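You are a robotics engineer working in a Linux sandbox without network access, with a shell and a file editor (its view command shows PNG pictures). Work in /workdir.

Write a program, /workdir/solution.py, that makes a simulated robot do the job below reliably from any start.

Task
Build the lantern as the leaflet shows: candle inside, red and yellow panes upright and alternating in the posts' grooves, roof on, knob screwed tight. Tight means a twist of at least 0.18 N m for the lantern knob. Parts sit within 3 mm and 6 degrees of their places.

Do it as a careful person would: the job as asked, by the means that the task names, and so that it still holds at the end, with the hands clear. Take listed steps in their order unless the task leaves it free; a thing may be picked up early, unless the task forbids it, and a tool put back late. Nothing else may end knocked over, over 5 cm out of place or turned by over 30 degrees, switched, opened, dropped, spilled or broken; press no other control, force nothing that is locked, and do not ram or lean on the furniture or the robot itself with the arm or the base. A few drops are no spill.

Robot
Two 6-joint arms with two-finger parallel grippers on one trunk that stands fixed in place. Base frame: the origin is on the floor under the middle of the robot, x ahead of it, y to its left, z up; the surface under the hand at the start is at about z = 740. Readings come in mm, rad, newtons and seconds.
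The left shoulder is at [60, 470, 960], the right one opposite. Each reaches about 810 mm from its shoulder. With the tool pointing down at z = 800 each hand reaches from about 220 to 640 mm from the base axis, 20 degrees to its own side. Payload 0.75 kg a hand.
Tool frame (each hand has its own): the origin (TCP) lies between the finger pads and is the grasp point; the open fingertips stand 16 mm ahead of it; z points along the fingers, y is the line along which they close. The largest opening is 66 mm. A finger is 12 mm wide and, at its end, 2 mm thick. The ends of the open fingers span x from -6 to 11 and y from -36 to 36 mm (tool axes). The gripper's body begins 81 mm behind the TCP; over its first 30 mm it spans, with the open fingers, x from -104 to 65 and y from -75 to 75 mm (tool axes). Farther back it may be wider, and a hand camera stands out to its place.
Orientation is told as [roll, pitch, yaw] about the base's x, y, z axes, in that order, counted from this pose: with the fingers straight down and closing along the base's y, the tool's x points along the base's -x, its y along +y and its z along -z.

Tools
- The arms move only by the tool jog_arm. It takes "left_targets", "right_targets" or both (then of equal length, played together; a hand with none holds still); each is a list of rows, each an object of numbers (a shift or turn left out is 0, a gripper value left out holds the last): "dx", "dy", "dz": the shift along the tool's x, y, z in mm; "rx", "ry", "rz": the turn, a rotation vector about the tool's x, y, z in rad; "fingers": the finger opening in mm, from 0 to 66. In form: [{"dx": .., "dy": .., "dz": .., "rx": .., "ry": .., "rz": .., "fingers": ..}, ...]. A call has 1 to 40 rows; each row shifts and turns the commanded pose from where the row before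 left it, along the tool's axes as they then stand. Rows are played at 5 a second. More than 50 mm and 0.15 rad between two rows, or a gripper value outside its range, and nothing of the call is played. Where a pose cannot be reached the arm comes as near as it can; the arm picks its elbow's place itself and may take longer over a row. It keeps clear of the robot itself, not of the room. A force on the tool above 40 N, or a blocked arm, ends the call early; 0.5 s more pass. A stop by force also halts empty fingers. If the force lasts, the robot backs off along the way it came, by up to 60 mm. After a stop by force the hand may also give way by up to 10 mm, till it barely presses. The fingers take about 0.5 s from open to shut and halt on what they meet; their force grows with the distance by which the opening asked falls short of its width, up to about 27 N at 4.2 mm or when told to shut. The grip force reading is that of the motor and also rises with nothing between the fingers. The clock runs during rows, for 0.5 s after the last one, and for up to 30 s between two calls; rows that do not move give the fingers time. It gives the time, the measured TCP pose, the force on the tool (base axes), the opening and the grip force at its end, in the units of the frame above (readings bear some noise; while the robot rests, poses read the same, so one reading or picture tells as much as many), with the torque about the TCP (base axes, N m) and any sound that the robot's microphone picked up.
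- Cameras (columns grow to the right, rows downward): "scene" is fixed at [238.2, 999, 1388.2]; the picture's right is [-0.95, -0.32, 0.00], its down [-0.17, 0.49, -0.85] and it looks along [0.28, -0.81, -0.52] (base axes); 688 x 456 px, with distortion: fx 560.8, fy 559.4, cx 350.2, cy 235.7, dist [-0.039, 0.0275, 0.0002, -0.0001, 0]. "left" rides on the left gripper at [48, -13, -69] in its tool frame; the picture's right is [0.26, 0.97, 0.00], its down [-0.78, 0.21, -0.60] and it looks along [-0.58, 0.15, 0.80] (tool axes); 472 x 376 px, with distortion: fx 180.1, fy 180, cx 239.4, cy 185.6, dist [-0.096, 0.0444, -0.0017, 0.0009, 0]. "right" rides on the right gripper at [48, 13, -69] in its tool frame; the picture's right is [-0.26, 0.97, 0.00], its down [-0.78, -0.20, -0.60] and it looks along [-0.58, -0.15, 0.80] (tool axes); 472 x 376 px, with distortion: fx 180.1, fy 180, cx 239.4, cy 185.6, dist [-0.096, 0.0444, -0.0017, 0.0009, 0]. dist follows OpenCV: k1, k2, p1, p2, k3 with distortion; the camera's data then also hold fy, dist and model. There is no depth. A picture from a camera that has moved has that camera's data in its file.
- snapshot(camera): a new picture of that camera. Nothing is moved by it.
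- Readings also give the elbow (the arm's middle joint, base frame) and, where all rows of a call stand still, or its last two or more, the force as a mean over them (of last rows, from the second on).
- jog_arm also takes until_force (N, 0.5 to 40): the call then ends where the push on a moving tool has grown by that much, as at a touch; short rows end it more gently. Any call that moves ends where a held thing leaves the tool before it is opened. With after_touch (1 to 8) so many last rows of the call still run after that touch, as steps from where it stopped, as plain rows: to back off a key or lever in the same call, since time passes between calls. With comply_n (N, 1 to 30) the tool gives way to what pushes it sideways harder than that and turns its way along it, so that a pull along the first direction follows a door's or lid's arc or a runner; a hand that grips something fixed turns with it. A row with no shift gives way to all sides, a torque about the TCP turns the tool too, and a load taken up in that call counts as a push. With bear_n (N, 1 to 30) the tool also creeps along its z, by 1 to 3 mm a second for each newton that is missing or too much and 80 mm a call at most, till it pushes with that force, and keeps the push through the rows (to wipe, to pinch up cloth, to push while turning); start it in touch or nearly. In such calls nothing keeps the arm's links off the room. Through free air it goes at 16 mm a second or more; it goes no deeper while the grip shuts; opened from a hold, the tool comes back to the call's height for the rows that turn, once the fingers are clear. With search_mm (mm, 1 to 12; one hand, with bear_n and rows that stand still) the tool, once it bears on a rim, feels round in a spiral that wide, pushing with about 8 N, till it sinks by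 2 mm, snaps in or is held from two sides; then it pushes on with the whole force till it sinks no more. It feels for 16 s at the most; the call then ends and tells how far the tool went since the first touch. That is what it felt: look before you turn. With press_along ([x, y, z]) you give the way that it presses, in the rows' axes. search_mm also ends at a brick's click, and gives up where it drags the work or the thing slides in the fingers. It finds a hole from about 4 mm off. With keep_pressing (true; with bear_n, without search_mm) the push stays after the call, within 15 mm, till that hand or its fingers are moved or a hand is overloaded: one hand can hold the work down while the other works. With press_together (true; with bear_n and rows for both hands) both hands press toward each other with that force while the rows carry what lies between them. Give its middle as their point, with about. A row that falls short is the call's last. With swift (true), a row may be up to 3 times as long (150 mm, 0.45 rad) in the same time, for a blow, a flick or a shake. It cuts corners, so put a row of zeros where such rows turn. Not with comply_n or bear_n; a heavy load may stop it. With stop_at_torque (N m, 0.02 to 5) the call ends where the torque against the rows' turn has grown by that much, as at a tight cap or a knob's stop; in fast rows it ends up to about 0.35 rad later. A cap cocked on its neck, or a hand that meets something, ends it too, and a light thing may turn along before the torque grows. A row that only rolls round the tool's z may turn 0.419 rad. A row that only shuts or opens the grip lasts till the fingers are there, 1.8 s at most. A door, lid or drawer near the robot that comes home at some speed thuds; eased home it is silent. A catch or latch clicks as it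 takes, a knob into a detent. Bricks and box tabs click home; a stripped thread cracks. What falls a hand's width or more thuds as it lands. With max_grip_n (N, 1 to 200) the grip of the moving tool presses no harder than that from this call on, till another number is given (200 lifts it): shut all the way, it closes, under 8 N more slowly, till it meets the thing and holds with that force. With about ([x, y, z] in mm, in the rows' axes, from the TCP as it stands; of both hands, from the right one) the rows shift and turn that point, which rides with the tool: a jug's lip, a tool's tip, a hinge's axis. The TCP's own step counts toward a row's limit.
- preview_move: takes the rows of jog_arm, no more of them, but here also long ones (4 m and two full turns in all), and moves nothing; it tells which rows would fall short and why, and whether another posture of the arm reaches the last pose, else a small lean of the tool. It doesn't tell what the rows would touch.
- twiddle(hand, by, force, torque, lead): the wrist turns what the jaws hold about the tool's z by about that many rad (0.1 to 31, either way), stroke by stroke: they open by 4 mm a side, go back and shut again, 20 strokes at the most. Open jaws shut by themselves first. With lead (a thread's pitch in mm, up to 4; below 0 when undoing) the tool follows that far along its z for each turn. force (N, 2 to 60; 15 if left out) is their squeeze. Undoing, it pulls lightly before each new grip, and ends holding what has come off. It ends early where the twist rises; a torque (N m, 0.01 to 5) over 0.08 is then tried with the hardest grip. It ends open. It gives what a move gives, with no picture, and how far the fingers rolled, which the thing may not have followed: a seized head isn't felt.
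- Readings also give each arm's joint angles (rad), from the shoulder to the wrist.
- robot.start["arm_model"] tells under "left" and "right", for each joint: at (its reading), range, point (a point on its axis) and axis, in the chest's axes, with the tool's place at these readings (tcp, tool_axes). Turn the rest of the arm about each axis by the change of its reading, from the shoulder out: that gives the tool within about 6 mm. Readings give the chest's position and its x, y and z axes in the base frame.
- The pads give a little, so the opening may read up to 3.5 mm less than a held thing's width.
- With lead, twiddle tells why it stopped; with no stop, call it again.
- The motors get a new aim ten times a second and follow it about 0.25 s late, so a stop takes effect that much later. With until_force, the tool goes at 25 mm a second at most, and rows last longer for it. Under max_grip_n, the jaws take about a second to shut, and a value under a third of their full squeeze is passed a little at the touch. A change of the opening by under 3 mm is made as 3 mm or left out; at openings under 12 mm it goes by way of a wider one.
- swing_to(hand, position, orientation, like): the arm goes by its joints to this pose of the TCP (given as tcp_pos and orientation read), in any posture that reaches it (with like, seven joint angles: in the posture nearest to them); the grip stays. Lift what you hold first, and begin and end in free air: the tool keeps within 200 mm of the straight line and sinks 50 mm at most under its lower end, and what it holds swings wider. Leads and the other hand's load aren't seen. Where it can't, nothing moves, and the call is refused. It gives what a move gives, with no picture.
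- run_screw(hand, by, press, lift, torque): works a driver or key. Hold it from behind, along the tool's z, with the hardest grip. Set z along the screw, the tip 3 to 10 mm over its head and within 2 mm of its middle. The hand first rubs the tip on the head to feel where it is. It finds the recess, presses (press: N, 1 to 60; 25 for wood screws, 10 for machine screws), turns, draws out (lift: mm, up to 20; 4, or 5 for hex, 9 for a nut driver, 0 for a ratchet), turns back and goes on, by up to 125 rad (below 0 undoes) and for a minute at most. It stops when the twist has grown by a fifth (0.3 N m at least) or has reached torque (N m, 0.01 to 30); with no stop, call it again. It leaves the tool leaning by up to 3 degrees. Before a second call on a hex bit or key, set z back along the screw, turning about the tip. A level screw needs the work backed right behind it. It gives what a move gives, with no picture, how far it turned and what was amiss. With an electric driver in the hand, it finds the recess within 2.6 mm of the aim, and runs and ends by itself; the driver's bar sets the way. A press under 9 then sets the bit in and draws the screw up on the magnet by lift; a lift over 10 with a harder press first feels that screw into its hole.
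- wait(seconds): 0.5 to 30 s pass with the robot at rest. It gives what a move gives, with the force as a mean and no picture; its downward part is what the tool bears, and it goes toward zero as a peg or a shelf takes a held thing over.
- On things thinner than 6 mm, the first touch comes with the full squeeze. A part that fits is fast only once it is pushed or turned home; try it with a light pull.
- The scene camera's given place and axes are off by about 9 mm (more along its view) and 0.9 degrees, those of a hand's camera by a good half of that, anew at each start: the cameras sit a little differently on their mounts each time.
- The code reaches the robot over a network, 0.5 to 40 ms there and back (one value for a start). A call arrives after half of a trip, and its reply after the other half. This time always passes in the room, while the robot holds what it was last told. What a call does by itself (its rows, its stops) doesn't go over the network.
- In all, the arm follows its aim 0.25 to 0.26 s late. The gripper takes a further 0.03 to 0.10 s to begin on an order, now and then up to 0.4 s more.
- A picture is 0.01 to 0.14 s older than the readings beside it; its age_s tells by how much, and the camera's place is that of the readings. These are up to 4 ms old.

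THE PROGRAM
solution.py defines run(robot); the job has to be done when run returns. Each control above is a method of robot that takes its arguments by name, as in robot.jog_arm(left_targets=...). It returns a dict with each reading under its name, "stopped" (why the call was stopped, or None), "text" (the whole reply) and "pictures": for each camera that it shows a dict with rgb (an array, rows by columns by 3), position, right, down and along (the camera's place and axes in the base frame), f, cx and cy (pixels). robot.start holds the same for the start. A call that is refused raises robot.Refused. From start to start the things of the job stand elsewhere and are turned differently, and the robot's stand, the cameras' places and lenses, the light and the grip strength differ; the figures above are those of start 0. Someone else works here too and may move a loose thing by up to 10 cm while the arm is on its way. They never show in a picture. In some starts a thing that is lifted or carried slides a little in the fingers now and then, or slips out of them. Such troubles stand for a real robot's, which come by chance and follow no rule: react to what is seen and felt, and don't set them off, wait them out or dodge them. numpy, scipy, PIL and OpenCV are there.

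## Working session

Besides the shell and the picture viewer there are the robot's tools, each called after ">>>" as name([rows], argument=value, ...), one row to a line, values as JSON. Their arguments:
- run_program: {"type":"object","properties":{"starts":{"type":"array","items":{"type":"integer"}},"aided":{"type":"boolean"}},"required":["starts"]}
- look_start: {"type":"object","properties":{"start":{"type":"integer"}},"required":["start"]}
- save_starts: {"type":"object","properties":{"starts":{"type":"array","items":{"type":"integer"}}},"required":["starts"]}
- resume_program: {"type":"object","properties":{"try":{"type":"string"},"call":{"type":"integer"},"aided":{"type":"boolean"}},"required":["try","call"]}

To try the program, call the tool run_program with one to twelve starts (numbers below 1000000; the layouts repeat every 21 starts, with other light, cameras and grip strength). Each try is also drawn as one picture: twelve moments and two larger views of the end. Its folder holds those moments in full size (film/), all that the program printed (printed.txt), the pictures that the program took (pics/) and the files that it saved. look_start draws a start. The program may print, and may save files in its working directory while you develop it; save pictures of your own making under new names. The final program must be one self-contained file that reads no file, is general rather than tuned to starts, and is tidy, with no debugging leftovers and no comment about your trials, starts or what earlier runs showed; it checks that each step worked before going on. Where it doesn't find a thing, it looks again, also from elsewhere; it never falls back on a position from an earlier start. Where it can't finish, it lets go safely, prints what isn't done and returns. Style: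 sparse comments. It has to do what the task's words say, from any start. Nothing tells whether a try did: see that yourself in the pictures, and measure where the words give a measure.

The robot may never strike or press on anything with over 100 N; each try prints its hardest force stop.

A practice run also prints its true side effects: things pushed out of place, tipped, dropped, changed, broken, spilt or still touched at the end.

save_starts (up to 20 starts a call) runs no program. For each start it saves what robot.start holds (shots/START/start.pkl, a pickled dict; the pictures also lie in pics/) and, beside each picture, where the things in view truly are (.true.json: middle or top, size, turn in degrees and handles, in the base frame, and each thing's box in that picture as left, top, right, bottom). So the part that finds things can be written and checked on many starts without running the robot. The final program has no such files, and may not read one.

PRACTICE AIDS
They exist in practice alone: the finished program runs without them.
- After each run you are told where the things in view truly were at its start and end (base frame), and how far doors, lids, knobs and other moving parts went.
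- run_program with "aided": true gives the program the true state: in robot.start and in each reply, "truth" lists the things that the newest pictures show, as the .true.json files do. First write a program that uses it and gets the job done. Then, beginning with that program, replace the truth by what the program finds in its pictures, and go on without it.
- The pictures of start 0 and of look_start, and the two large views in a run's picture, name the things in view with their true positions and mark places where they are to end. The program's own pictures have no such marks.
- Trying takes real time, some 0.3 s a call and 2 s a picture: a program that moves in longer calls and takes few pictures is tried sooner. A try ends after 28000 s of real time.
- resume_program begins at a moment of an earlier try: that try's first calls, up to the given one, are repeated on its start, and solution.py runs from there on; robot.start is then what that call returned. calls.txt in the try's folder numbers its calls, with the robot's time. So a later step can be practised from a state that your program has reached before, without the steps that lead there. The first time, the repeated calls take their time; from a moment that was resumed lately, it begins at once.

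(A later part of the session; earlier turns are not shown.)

```bash
cd /workdir && cat src/f_cell.py src/f_find.py
```

```text
# ---------------------------------------------------------------- the work place

ON_TABLE = np.array([1, 1, 0, 0, 0, .007])
IN_HAND = np.array([.8, .15, .8, .005, .02, .01])
SEATED = np.array([.2, .2, .2, .006, .006, .015])


class Cell:
    """The robot and everything on the table."""

    def __init__(self, robot):
        self.robot, self.belief = robot, Belief()
        self.left, self.right = self.arms = [Arm(robot, self.belief, name) for name in ('left', 'right')]
        self.overview = View(robot.start['pictures']['scene'])
        self.scene = Camera(self.belief, 'scene', None, self.overview.told, [7, 7, 12, .014, .014, .014])
        self.bodies, self.span, self.tried, self.alarms, self.mishaps = [], None, [], [], Counter()
        self.base, self.roof = self.body('base', BASE), self.body('roof', ROOF)
        self.candle, self.knob = self.body('candle', CANDLE), self.body('knob', KNOB)
        self.post_rack, self.pane_rack = self.body('post rack', POST_RACK), self.body('pane rack', PANE_RACK)
        self.posts = [self.body(f'post {k}', POST) for k in range(6)]
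        self.panes = [self.body(f'pane {k}', PANES[ANY]) for k in range(6)]
        for post, (x, y) in zip(self.posts, grid((25, -25), (-55, 0, 55))):
            post.put(self.post_rack, tf((x, y, 22)), [.2, .2, 0, .005, .005, .02])
        for pane, (y, x) in zip(self.panes, grid((-32, 32), (-93, 0, 93))):
            pane.put(self.pane_rack, tf((x, y, 8), rx(.052)), [.4, .3, 0, .012, .002, .005])

    def body(self, name, shape):
        self.bodies.append(Body(self.belief, name, shape))
        return self.bodies[-1]

    def placed(self):
        return [b for b in self.bodies if b.root().seat is not None]

    def other(self, arm):
        return self.right if arm is self.left else self.left

    def held(self, arm):
        return next((b for b in self.bodies if b.holder is arm), None)

    def bulk(self, body, frame):
        """The points of a thing and of what it bears, in a frame."""
        return np.vstack([np.zeros((0, 3))] + [apply(inv(frame) @ b.pose(), b.shape.points)
                                               for b in self.placed() if body in (b, b.root())])

    @contextmanager
    def supposing(self, places):
        """Lets things be elsewhere for a while: places maps each to its (holder, seat)."""
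        before = {body: (body.holder, body.seat) for body in places}
        try:
            for body, (holder, seat) in places.items():
                body.holder, body.seat = holder, seat @ inv(body.local()) @ body.seat
            yield
        finally:
            for body, (holder, seat) in before.items():
                body.holder, body.seat = holder, seat

    def reach(self, arm, xy):
        return norm(np.asarray(xy)[..., :2] - arm.shoulder[:2])

    def wall(self):
        """Behind the parts stand the leaflet and the stores."""
        return self.span[1, 0] + 60

    def within_bounds(self, X):
        """Which points are over the part of the table that is in use."""
        low, high = self.span + [[-50, -150], [90, 200]]
        return ((X[..., :2] > low) & (X[..., :2] < high)).all(-1)

    def floor_gaps(self, points, ignore):
        """How far points on the table are from the things that stand on it."""
        gaps = np.full(points.shape[:-1], 500.0)
        for body in self.placed():
            if body.holder is None and body not in ignore:
                sides = ConvexHull(apply(body.pose(), body.shape.corners)[:, :2]).equations
                gaps = np.minimum(gaps, (points @ sides[:, :2].T + sides[:, 2]).max(-1))
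        return gaps

    def picture(self, camera):
        view = View(self.robot.snapshot(camera=camera.name)['pictures'][camera.name])
        view.camera, view.reading, view.T = camera, camera.arm and camera.arm.reply, camera.pose()
        return view

    def mask_hands(self, view):
        for arm in self.arms:
            if arm is view.camera.arm:
                view.hide([(FINGERS[side], arm.pose() @ tf((0, side * arm.opening / 2, 0))) for side in (1, -1)])
            else:
                view.hide_balls(arm.balls(arm.q, arm.pose(), arm.opening))

    def find_fingers(self, arm, view):
        for side, tip in arm.tips.items():
            tip.put(arm, tf((0, side * arm.opening / 2, 0)), [0, .1, 0, 0, 0, 0])
        absorb(self.belief, view, arm.camera, arm.tips.values(), [])

    def take_in(self, view, bodies=None):
        """Learns from a picture, which may be an earlier one."""
        arm = view.camera.arm
        now = arm and arm.reply
        for body in self.bodies:
            body.fit, body.points = 0.0, 0
        if view.reading is not now:
            arm.read(view.reading)
        absorb(self.belief, view, view.camera, self.placed() if bodies is None else bodies, self.placed())
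        if view.reading is not now:
            arm.read(now)
        return view

    def look(self, arm, bodies=None, fingers=False):
        view = self.picture(arm.camera)
        if fingers:
            self.find_fingers(arm, view)
        self.mask_hands(view)
        self.belief.loosen(arm.name + ' zeros', [3e-4] * 6)
        return self.take_in(view, bodies)

    def look_around(self, bodies=None):
        view = self.picture(self.scene)
        self.mask_hands(view)
        return self.take_in(view, bodies)

    def doubt(self, body, scale=1.0):
        """Allows for the thing having shifted since it was last seen."""
        root = body.root()
        if root.holder is None:
            root.loosen(ON_TABLE * scale, tf(root.middle()))
        else:
            root.loosen(IN_HAND * scale, root.holder.pose() @ tf(PINCH))

    def showing(self, root):
        """How well, and at how many points, a thing and all that it bears fit the last picture."""
        family = [b for b in self.placed() if root in (b, b.root())]
        points = sum(b.points for b in family)
        return sum(b.fit * b.points for b in family) / max(points, 1), points

    def sight(self, arm, *bodies, scale=1.0, without=None, aside=False):
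        """Measures things in a new picture, and aside in one of the scene camera too.

        It allows for a small shift or, if that fits clearly better, for a larger one."""
        views = [self.look_around([]), self.look(arm, [])] if aside else [self.look(arm, [])]
        belief, x, P, tries = self.belief, self.belief.x, self.belief.P, []
        for wider in (scale, 5):
            belief.x, belief.P, fits = x.copy(), P.copy(), []
            for body in bodies:
                self.doubt(body, wider)
            for view in views:
                self.take_in(view, [b for b in self.placed() if b is not without])
                fits += [fit for fit, points in (self.showing(b.root()) for b in bodies) if points >= 10]
            worth = np.mean(fits or [1]) - .12 * len(tries)
            tries.append((worth, belief.x, belief.P, {b: (b.fit, b.points) for b in self.bodies}))
            print('    sight', [b.name for b in bodies], wider, np.round(fits, 2)) if len(tries) > 1 or worth < .75 or aside else None  #dev
            if worth > .75:
                break
        _, belief.x, belief.P, fits = max(tries, key=first)
        for body in self.bodies:
            body.fit, body.points = fits[body]
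        for body in [*(b.root() for b in bodies), *bodies]:
            fit, points = self.showing(body)
            least = .55 if body.holder is None and body in (self.candle, self.knob) else .3
            if fit < least and points >= 25 and body.root().holder is None:
                raise Lost(body)
        return views

    def watch(self):
        """Checks in the scene camera that nothing on the table has been moved."""
        x, P = self.belief.x.copy(), self.belief.P.copy()
        things = [b for b in self.bodies if b.holder is None]
        for body in things:
            self.doubt(body, 2)
        self.look_around([b for b in self.placed() if b not in self.panes])
        self.belief.x, self.belief.P = x, P
        print('    watch', ' '.join(f'{b.name[:6]}:{self.showing(b)[0]:.2f}/{self.showing(b)[1]}' for b in things), [f'{b.name}:{b.fit:.2f}/{b.points}' for b in self.bodies if b.points >= 10 and b.fit < .5])  #dev
        for body in things:
            fit, points = self.showing(body)
            if fit < .55 and points >= 25 and all(norm(body.middle() - place) > 12 for place in self.alarms):
                self.alarms.append(body.middle())
                raise Lost(body)

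    def in_seat(self, body, seat):
        return norm(body.local()[:3, 3] - seat[:3, 3]) < (2.6 if body is self.roof else 4)

    def park(self, arm):
        T = leaning((330, arm.side * 520, 1050), 0, 0)
        if norm(arm.pose()[:3, 3] - T[:3, 3]) > 40:
            self.go(arm, T, make_way=False)

    def go(self, arm, T, opening=None, level=False, make_way=True):
        load = self.bulk(self.held(arm), arm.pose())
        route, goal = Route(Space(self, arm), max(opening or 0, arm.opening), load, level), arm.joints_for(T)
        way = route.find(arm.q, goal, 40 if make_way else 300) if route.room(goal) > 0 or not make_way else None
        if way is not None:
            return self.moved(arm, arm.follow(route.pace(way), opening))
        if not make_way:
            raise Trouble(f'the {arm.name} arm finds no free way')
        if self.held(self.other(arm)) is None:
            self.park(self.other(arm))
        self.go(arm, T, opening, level, False)

    def move(self, arm, *poses, step=15, learn=.3):
        self.moved(arm, arm.move(poses, step, learn=learn))

    def moved(self, arm, stopped):
        body = self.held(arm)
        if body and not body.grasp.hold.fits(arm.opening):
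            raise Lost(body)
        if stopped:
            raise Trouble(f'the {arm.name} arm was stopped: {stopped}')
# ---------------------------------------------------------------- finding things on the table

CELL = 4.0
MAP_X, MAP_Y = np.arange(230, 900, CELL), np.arange(-760, 860, CELL)
MAP = grid(MAP_X, MAP_Y).reshape(len(MAP_X), -1, 2)
OUTLOOKS = ((400, 430, 1070, 0, .1), (380, 170, 1060, 0, 0), (490, 140, 1040, -.5, .3), (460, 330, 1040, -1.4, 0),
            (570, 300, 1030, -2.7, -.5), (440, 230, 1030, 1.1, 0))
GLANCES = np.array([leaning((0, 0, 0), heading, tilt) @ tf((15, side * distance, -distance)) for heading, tilt, side, distance
                    in grid(circle(12), (0, -.35, .35, -.7, .7, -1, 1), (0, -.45, .45), (70, 120, 190, 250, 330))])


def lying(shape):
    T = turn(ry(np.pi / 2)) @ tf(-shape.middle)
    return lift(-apply(T, shape.corners)[:, 2].min()) @ T


def spun(yaws, T=np.eye(4)):
    return [turn(rz(yaw)) @ T for yaw in yaws]


# For each shape: a colour that gives it away, and the ways in which it then rests on the table.
FACING = np.linspace(-1.3, 1.3, 17)
SIGNS = {
    BASE: [(WOOD, spun(circle(6) / 6))],
    ROOF: [(RED, spun(circle(6) / 6))],
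    POST_RACK: [(PINE, spun(np.pi + FACING))],
    PANE_RACK: [(PINE, spun(FACING - np.pi / 2))],
    CANDLE: [(GOLD, spun([0])), (GREY, spun([0]))],
    KNOB: [(GOLD, spun([0]) + spun(circle(16), lying(KNOB)))],
}
SURROUNDINGS = Shape(*lathe(ANY, (34, -12), (34, 12)))
TUMBLED_CANDLE = [(GOLD, spun([0]) + spun(circle(20), lying(CANDLE)) + [tf((0, 0, CANDLE_HEIGHT), rx(np.pi))])]


def chroma(rgb):
    rgb = np.asarray(rgb, np.float32)
    return (rgb - rgb.mean(-1, keepdims=True)) / (rgb.sum(-1, keepdims=True) + .1)


def likeness(rgb, colour):
    if colour == GREY:
        around = cv2.morphologyEx(rgb, cv2.MORPH_CLOSE, np.ones((9, 9)))
        dots = np.clip(((around - rgb).min(-1) - .04) / .15, 0, 1) * np.clip((around.min(-1) - .85) / .15, 0, 1)
        return cv2.dilate(dots, np.ones((3, 3)))
    seen, due = chroma(rgb), chroma(colour)
    along = seen @ unit(due).astype(np.float32)
    return np.clip((along / norm(due) - .4) / .35, 0, 1) * np.clip((along / (norm(seen) + 1e-6) - .9) / .06, 0, 1)


def covered(view, scene, margin=5):
    mask = np.zeros(view.free.shape, np.uint8)
    for shape, T in scene:
        for solid in shape.solids:
            uv = view.project(apply(T, solid.corners))
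            if np.abs(uv).max() < 2000:
                cv2.fillConvexPoly(mask, cv2.convexHull(np.round(uv).astype(np.int32)), 1)
    return cv2.dilate(mask, np.ones((margin, margin))) > 0


def colour_map(views, colour, height, scene):
    """How much each cell of the table, at a height over it, shows a colour that the scene does not explain."""
    X = np.dstack([MAP, np.full(MAP.shape[:2], TABLE_Z + height)])
    total = np.zeros((*MAP.shape[:2], 2))
    for view in views:
        free = view.free & ~covered(view, scene)
        uv = view.project(X)
        weight = view.sees(uv) * np.minimum(500 / norm(X - view.T[:3, 3]), 1.3) ** 2
        total += sample(np.dstack([likeness(view.img, colour) * free, free]).astype(np.float32), uv) * weight[..., None]
    return (total[..., 0] / np.maximum(total[..., 1], .5)).astype(np.float32)


def stencil(points):
    """A filter for the colour map that answers to a patch of this outline with none of its colour around."""
    size = int(norm(points).max() / CELL) + 6
    inside = np.zeros((2 * size + 1,) * 2, np.uint8)
    cv2.fillConvexPoly(inside, cv2.convexHull(np.round(points[:, ::-1] / CELL + size).astype(np.int32)), 1)
    rim = cv2.dilate(inside, np.ones((11, 11))) - cv2.dilate(inside, np.ones((3, 3)))
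    return (inside / inside.sum() - rim / rim.sum()).astype(np.float32)


def gold_share(views, T, scene):
    """How much of the gold around it a knob at T would account for."""
    own, total = 0, 1e-6
    for view in views:
        around = covered(view, [(SURROUNDINGS, tf(apply(T, (0, 0, 14))))]) & view.free & ~covered(view, scene)
        gold = likeness(view.img, GOLD) * around
        own, total = own + gold[covered(view, [(KNOB, T)], 3)].sum(), total + gold.sum()
    return own / total


def guesses(views, shape, colour, rests, scene, allowed):
    """Yields (strength, rough poses) for each place at which the colour hints at the shape."""
    corners = np.vstack([solid.corners for solid in shape.solids if solid.colour == colour])
    patches = [apply(rest, corners) for rest in rests]
    colours = colour_map(views, colour, patches[0][:, 2].mean(), scene)
    heat = np.array([cv2.filter2D(colours, -1, stencil(patch[:, :2] - patch[:, :2].mean(0)), borderType=cv2.BORDER_CONSTANT)
                     for patch in patches]) * allowed
    least = max(.25 * heat.max(), .15) if shape.radius > 80 else .04
    for _ in range(3 if shape.radius > 80 else 24 if colour == GREY else 8):
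        best, i, j = np.unravel_index(heat.argmax(), heat.shape)
        here = heat[:, i, j].copy()
        if here[best] < least:
            return
        yield here[best], [tf((*(MAP[i, j] - patches[k][:, :2].mean(0)), TABLE_Z)) @ rests[k]
                           for k in np.argsort(-here)[:3 if shape.radius > 80 else 24] if here[k] > .6 * here[best]]
        heat[:, norm(MAP - MAP[i, j]) < max(.4 * shape.radius, 24)] = 0


def align(views, group, T, scene, shift, spin, lean):
    """Slides and turns some (shape, seat) on the table from T to where their edges show best: (score, pose)."""
    pivot, members = apply(T, group[0][0].middle), [(shape, T @ seat) for shape, seat in group]
    fits = [(group[0][0].radius / 4, 0.0, np.zeros(6))]
    for view in views:
        outlines = [(Outline(view, *member, [m for m in members if m is not member] + scene), member[1]) for member in members]
        parts = [(view, outline, twist_slopes(view, M, outline.X, pivot)) for outline, M in outlines if len(outline) > 3]
        if parts:
            spread = np.diag([shift, shift, 150 * lean, lean, lean, spin]) ** 2
            fits.append((sum(len(outline) for _, outline, _ in parts), *search(parts, spread, .4 if lean else .15)))
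    points, scores, _ = zip(*fits)
    d = max(fits, key=lambda fit: fit[0] * fit[1])[2]
    return np.average(scores, weights=points), tf(pivot + [*d[:2], 0], rz(d[5])) @ tf(-pivot) @ T


class Lookout(Cell):
    def scene_without(self, body):
        return [(b.shape, b.pose()) for b in self.placed() if body not in (b, b.root())]

    def spot(self, views, body, near=None, radius=150, shunned=(), lean=0.0):
        """The (score, pose) at which a thing, with all that it bears, shows best on the table."""
        group = [(body.shape, np.eye(4))] + [(b.shape, b.local()) for b in self.bodies if b.holder is body]
        scene, found = self.scene_without(body), [(0.0, None)]
        for view in views:
            self.take_in(view, [])
        allowed = np.minimum(*(norm(MAP - arm.shoulder[:2]) for arm in self.arms)) < 830
        allowed &= self.floor_gaps(MAP, [body]) > 0
        if self.span is not None:
            allowed &= self.within_bounds(MAP)
        for place in shunned:
            allowed &= norm(MAP - place[:2]) > 25
        if near is not None:
            allowed &= norm(MAP - near[:2]) < radius
        for colour, rests in TUMBLED_CANDLE if body is self.candle and body.tumbled else SIGNS[body.shape]:
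            for strength, poses in guesses(views, body.shape, colour, rests, scene, allowed):
                X = apply(poses[0], body.shape.points)
                best = sorted(views, key=lambda v: -v.sees(v.project(X)).mean() * v.f[0] / norm(X[0] - v.T[:3, 3]))[:3]
                tries = sorted((align(best, group, T, scene, 5 + body.shape.radius / 20, .12, lean) for T in poses), key=first)
                for _, T in tries[-3 if body.shape is KNOB else -2:]:
                    score, T = align(best, group, T, scene, 3.5, .06, lean)
                    score *= gold_share(best, T, scene) ** 3 if body.shape is KNOB and score > .3 else 1
                    found.append((score * (1 if body.shape is CANDLE else min(strength / .5, 1) ** .5), T))
        print('    spot', body.name, ' '.join(f'{s:.2f}@{T[:2, 3].round()}' for s, T in sorted(found[1:], key=first)[::-1][:3])) if not lean else None  #dev
        score, T = max(found, key=first)
        if body is self.base and len(group) > 1 and score:
            score, T = max((align(views[-1:], group, T @ spin, scene, 2, .02, 0) for spin in turns(6)), key=first)
        return score, T

    def pin(self, view, body, T, shift):
        """Takes T for the place of a thing if the picture bears it out."""
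        body.put(None, T)
        body.loosen([shift, shift, 0, 0, 0, .08], tf(body.middle()))
        self.take_in(view, [b for b in self.placed() if b is body or b.holder is body is not self.pane_rack])
        fit, points = self.showing(body)
        body.missing = fit < .5 or points < 12
        return not body.missing

    def glance(self, point, body=None, close=False):
        """Looks at a point from a place where nothing is in the way; each call for it takes another one."""
        options = []
        for arm in self.arms:
            poses = tf(point) @ GLANCES
            postures = arm.solve(poses)
            costs = (strain(postures) + norm(GLANCES[:, :3, 3]) / (25 if close else 100) + np.abs(postures - arm.q).max(1) / 3
                     + 3 * (self.held(arm) is not None) + np.where(poses[:, 2, 3] > TABLE_Z + (50 if close else 220), 0, np.inf))
            for place in self.tried:
                costs += 3 * (norm((poses @ arm.camera.mount)[:, :3, 3] - place) < 90)
            options += [(costs[k], arm, poses[k], postures[k]) for k in np.flatnonzero(costs < np.inf)]
        spaces, best = {arm: Space(self, arm, alone=True) for arm in self.arms}, (np.inf,)
        targets = point + grid(*[(-15, 15)] * 2, (0,))
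        for cost, arm, T, q in sorted(options, key=first):
            if cost >= best[0]:
                break
            held, move = self.held(arm), T @ inv(arm.pose())
            if spaces[arm].gaps(arm.balls(q, T, arm.opening if held else 60, self.bulk(held, arm.pose()))).min() > 16:
                scene = [(b.shape, move @ b.pose() if b.root() is held else b.pose())
                         for b in self.placed() if body not in (b, b.root())]
                eye = apply(move, arm.camera.pose()[:3, 3])
                best = min(best, (cost + 6 * (cast(scene, eye, targets - eye)[0] < .97).mean(), arm, T), key=first)
        if best[0] == np.inf:
            return self.look_around()
        _, arm, T = best
        self.tried.append((T @ arm.camera.mount)[:3, 3])
        self.go(arm, T, None if self.held(arm) else 60, level=self.held(arm) in (self.base, self.roof))
        return self.look(arm, [b for b in self.placed() if body not in (b, b.root())])

    def confirm(self, body):
        """Looks for a part at its seat from other places. If it is there but askew, it counts as loose again."""
        holder, seat, askew, self.tried = body.holder, body.seat, [], []
        for _ in range(3):
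            view = self.glance(apply(body.pose(), body.shape.middle * 1.6), body)
            body.put(holder, seat, SEATED * 6 + [0, 0, 3, 0, 0, 0])
            self.doubt(body)
            self.take_in(view)
            print('    confirm', body.name, f'{body.fit:.2f}/{body.points}', self.belief[body.name][:3].round(1))  #dev
            if body.seen(.55, 20) and self.in_seat(body, seat):
                body.put(holder, seat, SEATED * (1 if holder is self.base else 2))
                body.missing = False
                return True
            askew += [body.pose()] if body.seen(.75, 30) else []
        if len(askew) > 1:
            body.put(None, askew[-1], SEATED * 5)
            body.missing = False
        return not body.missing

    def find(self, body, views=()):
        """Looks for a thing on the table, from more and more places, and checks each find from close by."""
        near = None if body.seat is None else body.middle()
        places = grid((380, 520, 660), np.arange(-540, 700, 200), (TABLE_Z,))
        if near is not None:
            near[2] = TABLE_Z
            places = [near, near, *sorted(places, key=lambda place: norm(place - near))[:8]]
        views, shunned, self.tried = list(views), [], []
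        for place in [None] * 3 * bool(views) + list(places):
            if place is not None:
                views.append(self.glance(place, body))
            score, T = self.spot(views, body, shunned=shunned)
            if score > .4:
                middle = apply(T, body.shape.middle)
                body.put(None, T)
                tried, self.tried = self.tried, []
                views.append(self.glance(middle, body, close=body.tumbled and body.shape.radius < 80))
                self.tried += tried
                score, T = self.spot(views[-1:], body, middle, 50)
                if score > .45 and self.pin(views[-1], body, T, 3):
                    return
                shunned.append(middle)
        raise Trouble(f'the {body.name} cannot be found')

    def redness(self, pane, views):
        X, seen = apply(pane.pose(), grid((-22, 0, 22), (0,), (30, 50, 75, 95))), []
        others = [(p.shape, p.pose()) for p in self.panes if p is not pane]
        for view in views:
            eye, uv = view.T[:3, 3], view.project(X)
            clear = view.sees(uv) & (cast(others, eye, X - eye)[0] > 1) & (np.abs(unit(X - eye) @ pane.pose()[:3, 1]) > .3)
            rgb = sample(view.img, uv)[clear]
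            seen += list(1 - rgb[:, 1] / np.maximum(rgb[:, 0], .05))
        return np.median(seen) if len(seen) > 4 else .44

    def tell_colours(self, views):
        """The three reddest panes are the red ones."""
        for _ in range(6):
            levels = np.array([self.redness(pane, views) for pane in self.panes])
            print('    redness', levels.round(2))  #dev
            if (levels > .5).sum() == 3 or (levels < .38).sum() == 3:
                break
            views.append(self.glance(self.pane_rack.middle() + 60 * UP))
        for rank, k in enumerate(np.argsort(levels)):
            self.panes[k].shape = PANES[YELLOW if rank < 3 else RED]

    def outlooks(self):
        views = []
        for arm in self.arms:
            self.park(self.other(arm))
            for x, y, z, heading, tilt in OUTLOOKS:
                self.go(arm, leaning((x, arm.side * y, z), arm.side * heading, tilt), 36)
                views.append(self.look(arm, [], fingers=True))
        self.park(self.right)
        return views + [self.look_around([])]

    def survey(self):
        """Finds all things, and with them the errors of the arms and cameras."""
        views, large = self.outlooks(), [self.base, self.post_rack, self.roof, self.pane_rack]
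        for body in large:
            finds = sorted(((*self.spot([view], body, lean=.03), view) for view in views[:-1]), key=first)[::-1]
            if not any(self.pin(view, body, T, 30) for score, T, view in finds[:3] if score > .3):
                body.seat = None
        counts = dict.fromkeys(large, 0)
        for view in sorted(views, key=lambda view: -len(view.outlines)):
            self.take_in(view, [b for b in self.placed() if b not in self.panes])
            for body in large:
                counts[body] += body.seen(.5, 30)
        print('    counts', list(counts.values()))  #dev
        for body in large:
            if counts[body] < 2:
                body.seat = None
        for body in [*large, self.knob, self.candle]:
            if body.seat is None:
                self.find(body, views)
        self.tell_colours(views)
        X = np.vstack([apply(b.pose(), b.shape.corners) for b in self.bodies])[:, :2]
        self.span = np.array([X.min(0), X.max(0)])
```

>>> run_program(starts=[21,23,24,25,27,30])

```text
start 21: the program ran to its end; ended at 1128 s after 579 calls; force stops 0; side effects: none; picture: runs/029_start21/film.png
truly, at the start (base frame, mm): lantern base middle [613.0, 146.0, 840.0], turned -8.0 degrees; battery candle middle [643.0, -92.0, 775.0], turned 0.0 degrees; lantern post middle [364.0, 408.0, 811.0], turned -175.0 degrees; lantern post middle [369.0, 354.0, 811.0], turned -175.0 degrees; lantern post middle [374.0, 299.0, 811.0], turned -175.0 degrees; lantern post middle [413.0, 413.0, 811.0], turned -175.0 degrees; lantern post middle [419.0, 358.0, 811.0], turned -175.0 degrees; lantern post middle [424.0, 304.0, 811.0], turned -175.0 degrees; yellow lantern pane middle [354.0, 11.0, 802.0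], turned -82.0 degrees; red lantern pane middle [366.0, -81.0, 802.0], turned -82.0 degrees; yellow lantern pane middle [379.0, -173.0, 802.0], turned -82.0 degrees; red lantern pane middle [417.0, 20.0, 802.0], turned -82.0 degrees; yellow lantern pane middle [430.0, -72.0, 802.0], turned -82.0 degrees; red lantern pane middle [443.0, -164.0, 802.0], turned -82.0 degrees; lantern roof middle [671.0, 443.0, 768.0], turned -77.0 degrees; lantern knob middle [564.0, -122.0, 754.0], turned 33.0 degrees
truly, at the end (base frame, mm): lantern base middle [473.0, 176.0, 840.0], turned -40.0 degrees; lantern post middle [405.0, 151.0, 817.0], turned -160.0 degrees; lantern post middle [528.0, 130.0, 817.0], turned -40.0 degrees; lantern post middle [460.0, 105.0, 817.0], turned -99.0 degrees; yellow lantern pane middle [433.0, 128.0, 824.0], turned -40.0 degrees; red lantern pane middle [494.0, 118.0, 824.0], turned 20.0 degrees; lantern roof middle [473.0, 177.0, 900.0], turned -100.0 degrees; lantern knob middle [473.0, 176.0, 948.0], turned -157.0 degrees; post holder middle [394.0, 356.0, 752.0], turned -85.0 degrees

start 23: the program ran to its end; ended at 1092 s after 554 calls; force stops 0; side effects: none; picture: runs/029_start23/film.png
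truly, at the start (base frame, mm): lantern base middle [382.0, 6.0, 840.0], turned 177.0 degrees; battery candle middle [587.0, -21.0, 775.0], turned -146.0 degrees; lantern post middle [313.0, 357.0, 811.0], turned 174.0 degrees; lantern post middle [307.0, 303.0, 811.0], turned 174.0 degrees; lantern post middle [302.0, 248.0, 811.0], turned 174.0 degrees; lantern post middle [362.0, 353.0, 811.0], turned 174.0 degrees; lantern post middle [357.0, 298.0, 811.0], turned 174.0 degrees; lantern post middle [352.0, 243.0, 811.0], turned 174.0 degrees; yellow lantern pane middle [430.0, -259.0, 802.0], turned -69.0 degrees; red lantern pane middle [464.0, -345.0, 802.0], turned -69.0 degrees; yellow lantern pane middle [497.0, -432.0, 802.0], turned -69.0 degrees; red lantern pane middle [490.0, -235.0, 802.0], turned -69.0 degrees; yellow lantern pane middle [523.0, -322.0, 802.0], turned -69.0 degrees; red lantern pane middle [557.0, -409.0, 802.0], turned -69.0 degrees; lantern roof middle [587.0, 280.0, 768.0], turned 64.0 degrees; lantern knob middle [597.0, -110.0, 754.0], turned 103.0 degrees
truly, at the end (base frame, mm): lantern base middle [351.0, 88.0, 840.0], turned -172.0 degrees; lantern post middle [280.0, 78.0, 817.0], turned -172.0 degrees; lantern post middle [395.0, 31.0, 817.0], turned -53.0 degrees; lantern post middle [324.0, 21.0, 817.0], turned -111.0 degrees; red lantern pane middle [302.0, 49.0, 824.0], turned -51.0 degrees; yellow lantern pane middle [360.0, 26.0, 824.0], turned 8.0 degrees; lantern roof middle [351.0, 88.0, 900.0], turned 68.0 degrees; lantern knob middle [351.0, 88.0, 948.0], turned -145.0 degrees; post holder middle [332.0, 300.0, 752.0], turned -95.0 degrees; pane holder middle [496.0, -333.0, 751.0], turned -69.0 degrees

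start 24: the program ran to its end; ended at 1441 s after 762 calls; force stops 0; side effects: none; picture: runs/029_start24/film.png
truly, at the start (base frame, mm): lantern base middle [589.0, 158.0, 840.0], turned -22.0 degrees; battery candle middle [677.0, -71.0, 775.0], turned -94.0 degrees; lantern post middle [384.0, 459.0, 811.0], turned 178.0 degrees; lantern post middle [382.0, 404.0, 811.0], turned 178.0 degrees; lantern post middle [379.0, 349.0, 811.0], turned 178.0 degrees; lantern post middle [434.0, 457.0, 811.0], turned 178.0 degrees; lantern post middle [432.0, 402.0, 811.0], turned 178.0 degrees; lantern post middle [429.0, 347.0, 811.0], turned 178.0 degrees; yellow lantern pane middle [379.0, -18.0, 802.0], turned -89.0 degrees; red lantern pane middle [379.0, -111.0, 802.0], turned -89.0 degrees; yellow lantern pane middle [380.0, -204.0, 802.0], turned -89.0 degrees; red lantern pane middle [443.0, -17.0, 802.0], turned -89.0 degrees; yellow lantern pane middle [443.0, -110.0, 802.0], turned -89.0 degrees; red lantern pane middle [444.0, -203.0, 802.0], turned -89.0 degrees; lantern roof middle [603.0, 462.0, 768.0], turned 84.0 degrees; lantern knob middle [527.0, -315.0, 754.0], turned 34.0 degrees
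truly, at the end (base frame, mm): lantern base middle [430.0, 181.0, 840.0], turned 18.0 degrees; lantern post middle [499.0, 203.0, 817.0], turned 16.0 degrees; lantern post middle [360.0, 156.0, 818.0], turned -162.0 degrees; lantern post middle [445.0, 254.0, 817.0], turned 78.0 degrees; lantern post middle [377.0, 234.0, 818.0], turned 138.0 degrees; yellow lantern pane middle [473.0, 228.0, 824.0], turned -44.0 degrees; red lantern pane middle [411.0, 244.0, 824.0], turned -164.0 degrees; yellow lantern pane middle [367.0, 194.0, 832.0], turned 75.0 degrees; lantern roof middle [431.0, 182.0, 908.0], turned -35.0 degrees; post holder middle [406.0, 403.0, 752.0], turned -92.0 degrees
Not done: roof, knob, tightening; the roof cannot be found.

start 25: the program ran to its end; ended at 1234 s after 616 calls; force stops 0; side effects: none; picture: runs/029_start25/film.png
truly, at the start (base frame, mm): lantern base middle [488.0, 102.0, 840.0], turned -81.0 degrees; battery candle middle [640.0, -6.0, 775.0], turned -72.0 degrees; lantern post middle [379.0, 413.0, 811.0], turned 174.0 degrees; lantern post middle [373.0, 359.0, 811.0], turned 174.0 degrees; lantern post middle [368.0, 304.0, 811.0], turned 174.0 degrees; lantern post middle [429.0, 408.0, 811.0], turned 174.0 degrees; lantern post middle [423.0, 353.0, 811.0], turned 174.0 degrees; lantern post middle [417.0, 299.0, 811.0], turned 174.0 degrees; yellow lantern pane middle [486.0, -104.0, 802.0], turned -90.0 degrees; red lantern pane middle [487.0, -197.0, 802.0], turned -90.0 degrees; yellow lantern pane middle [488.0, -290.0, 802.0], turned -90.0 degrees; red lantern pane middle [550.0, -103.0, 802.0], turned -90.0 degrees; yellow lantern pane middle [551.0, -196.0, 802.0], turned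 -90.0 degrees; red lantern pane middle [552.0, -289.0, 802.0], turned -90.0 degrees; lantern roof middle [606.0, 352.0, 768.0], turned 172.0 degrees; lantern knob middle [418.0, -294.0, 754.0], turned 179.0 degrees
truly, at the end (base frame, mm): lantern roof middle [422.0, 145.0, 900.0], turned 135.0 degrees; lantern knob middle [422.0, 145.0, 948.0], turned 18.0 degrees; post holder middle [397.0, 356.0, 752.0], turned -96.0 degrees

start 27: the program ran to its end; ended at 1146 s after 601 calls; force stops 0; side effects: none; picture: runs/029_start27/film.png
truly, at the start (base frame, mm): lantern base middle [617.0, 137.0, 840.0], turned -11.0 degrees; battery candle middle [437.0, 94.0, 775.0], turned 18.0 degrees; lantern post middle [402.0, 450.0, 811.0], turned -176.0 degrees; lantern post middle [406.0, 395.0, 811.0], turned -176.0 degrees; lantern post middle [410.0, 340.0, 811.0], turned -176.0 degrees; lantern post middle [452.0, 454.0, 811.0], turned -176.0 degrees; lantern post middle [456.0, 399.0, 811.0], turned -176.0 degrees; lantern post middle [460.0, 344.0, 811.0], turned -176.0 degrees; yellow lantern pane middle [415.0, -123.0, 802.0], turned -82.0 degrees; red lantern pane middle [428.0, -215.0, 802.0], turned -82.0 degrees; yellow lantern pane middle [441.0, -307.0, 802.0], turned -82.0 degrees; red lantern pane middle [479.0, -114.0, 802.0], turned -82.0 degrees; yellow lantern pane middle [491.0, -207.0, 802.0], turned -82.0 degrees; red lantern pane middle [504.0, -299.0, 802.0], turned -82.0 degrees; lantern roof middle [715.0, 462.0, 768.0], turned 167.0 degrees; lantern knob middle [432.0, 18.0, 754.0], turned -30.0 degrees
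truly, at the end (base frame, mm): lantern base middle [513.0, 210.0, 840.0], turned -35.0 degrees; lantern post middle [455.0, 251.0, 817.0], turned 145.0 degrees; lantern post middle [579.0, 239.0, 817.0], turned 25.0 degrees; lantern post middle [520.0, 281.0, 817.0], turned 85.0 degrees; lantern post middle [448.0, 180.0, 817.0], turned -156.0 degrees; yellow lantern pane middle [451.0, 215.0, 824.0], turned -96.0 degrees; yellow lantern pane middle [549.0, 260.0, 824.0], turned -35.0 degrees; red lantern pane middle [487.0, 266.0, 824.0], turned 24.0 degrees; lantern roof middle [513.0, 209.0, 900.0], turned 145.0 degrees; lantern knob middle [513.0, 210.0, 948.0], turned -159.0 degrees; post holder middle [431.0, 397.0, 752.0], turned -86.0 degrees; pane holder middle [462.0, -211.0, 751.0], turned -82.0 degrees

start 30: the program ran to its end; ended at 1327 s after 626 calls; force stops 6, the hardest at 40 N; side effects: none; picture: runs/029_start30/film.png
truly, at the start (base frame, mm): lantern base middle [578.0, -15.0, 840.0], turned -110.0 degrees; battery candle middle [721.0, -214.0, 775.0], turned -169.0 degrees; lantern post middle [500.0, 284.0, 811.0], turned 180.0 degrees; lantern post middle [500.0, 229.0, 811.0], turned 180.0 degrees; lantern post middle [500.0, 174.0, 811.0], turned 180.0 degrees; lantern post middle [550.0, 283.0, 811.0], turned 180.0 degrees; lantern post middle [550.0, 228.0, 811.0], turned 180.0 degrees; lantern post middle [550.0, 173.0, 811.0], turned 180.0 degrees; yellow lantern pane middle [500.0, -228.0, 802.0], turned -94.0 degrees; red lantern pane middle [493.0, -321.0, 802.0], turned -94.0 degrees; yellow lantern pane middle [486.0, -414.0, 802.0], turned -94.0 degrees; red lantern pane middle [564.0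, -233.0, 802.0], turned -94.0 degrees; yellow lantern pane middle [557.0, -325.0, 802.0], turned -94.0 degrees; red lantern pane middle [550.0, -418.0, 802.0], turned -94.0 degrees; lantern roof middle [714.0, 258.0, 768.0], turned -83.0 degrees; lantern knob middle [646.0, -256.0, 754.0], turned -55.0 degrees
truly, at the end (base frame, mm): lantern roof middle [536.0, 434.0, 900.0], turned -1.0 degrees; lantern knob middle [536.0, 435.0, 948.0], turned -114.0 degrees; pane holder middle [526.0, -323.0, 751.0], turned -94.0 degrees
```

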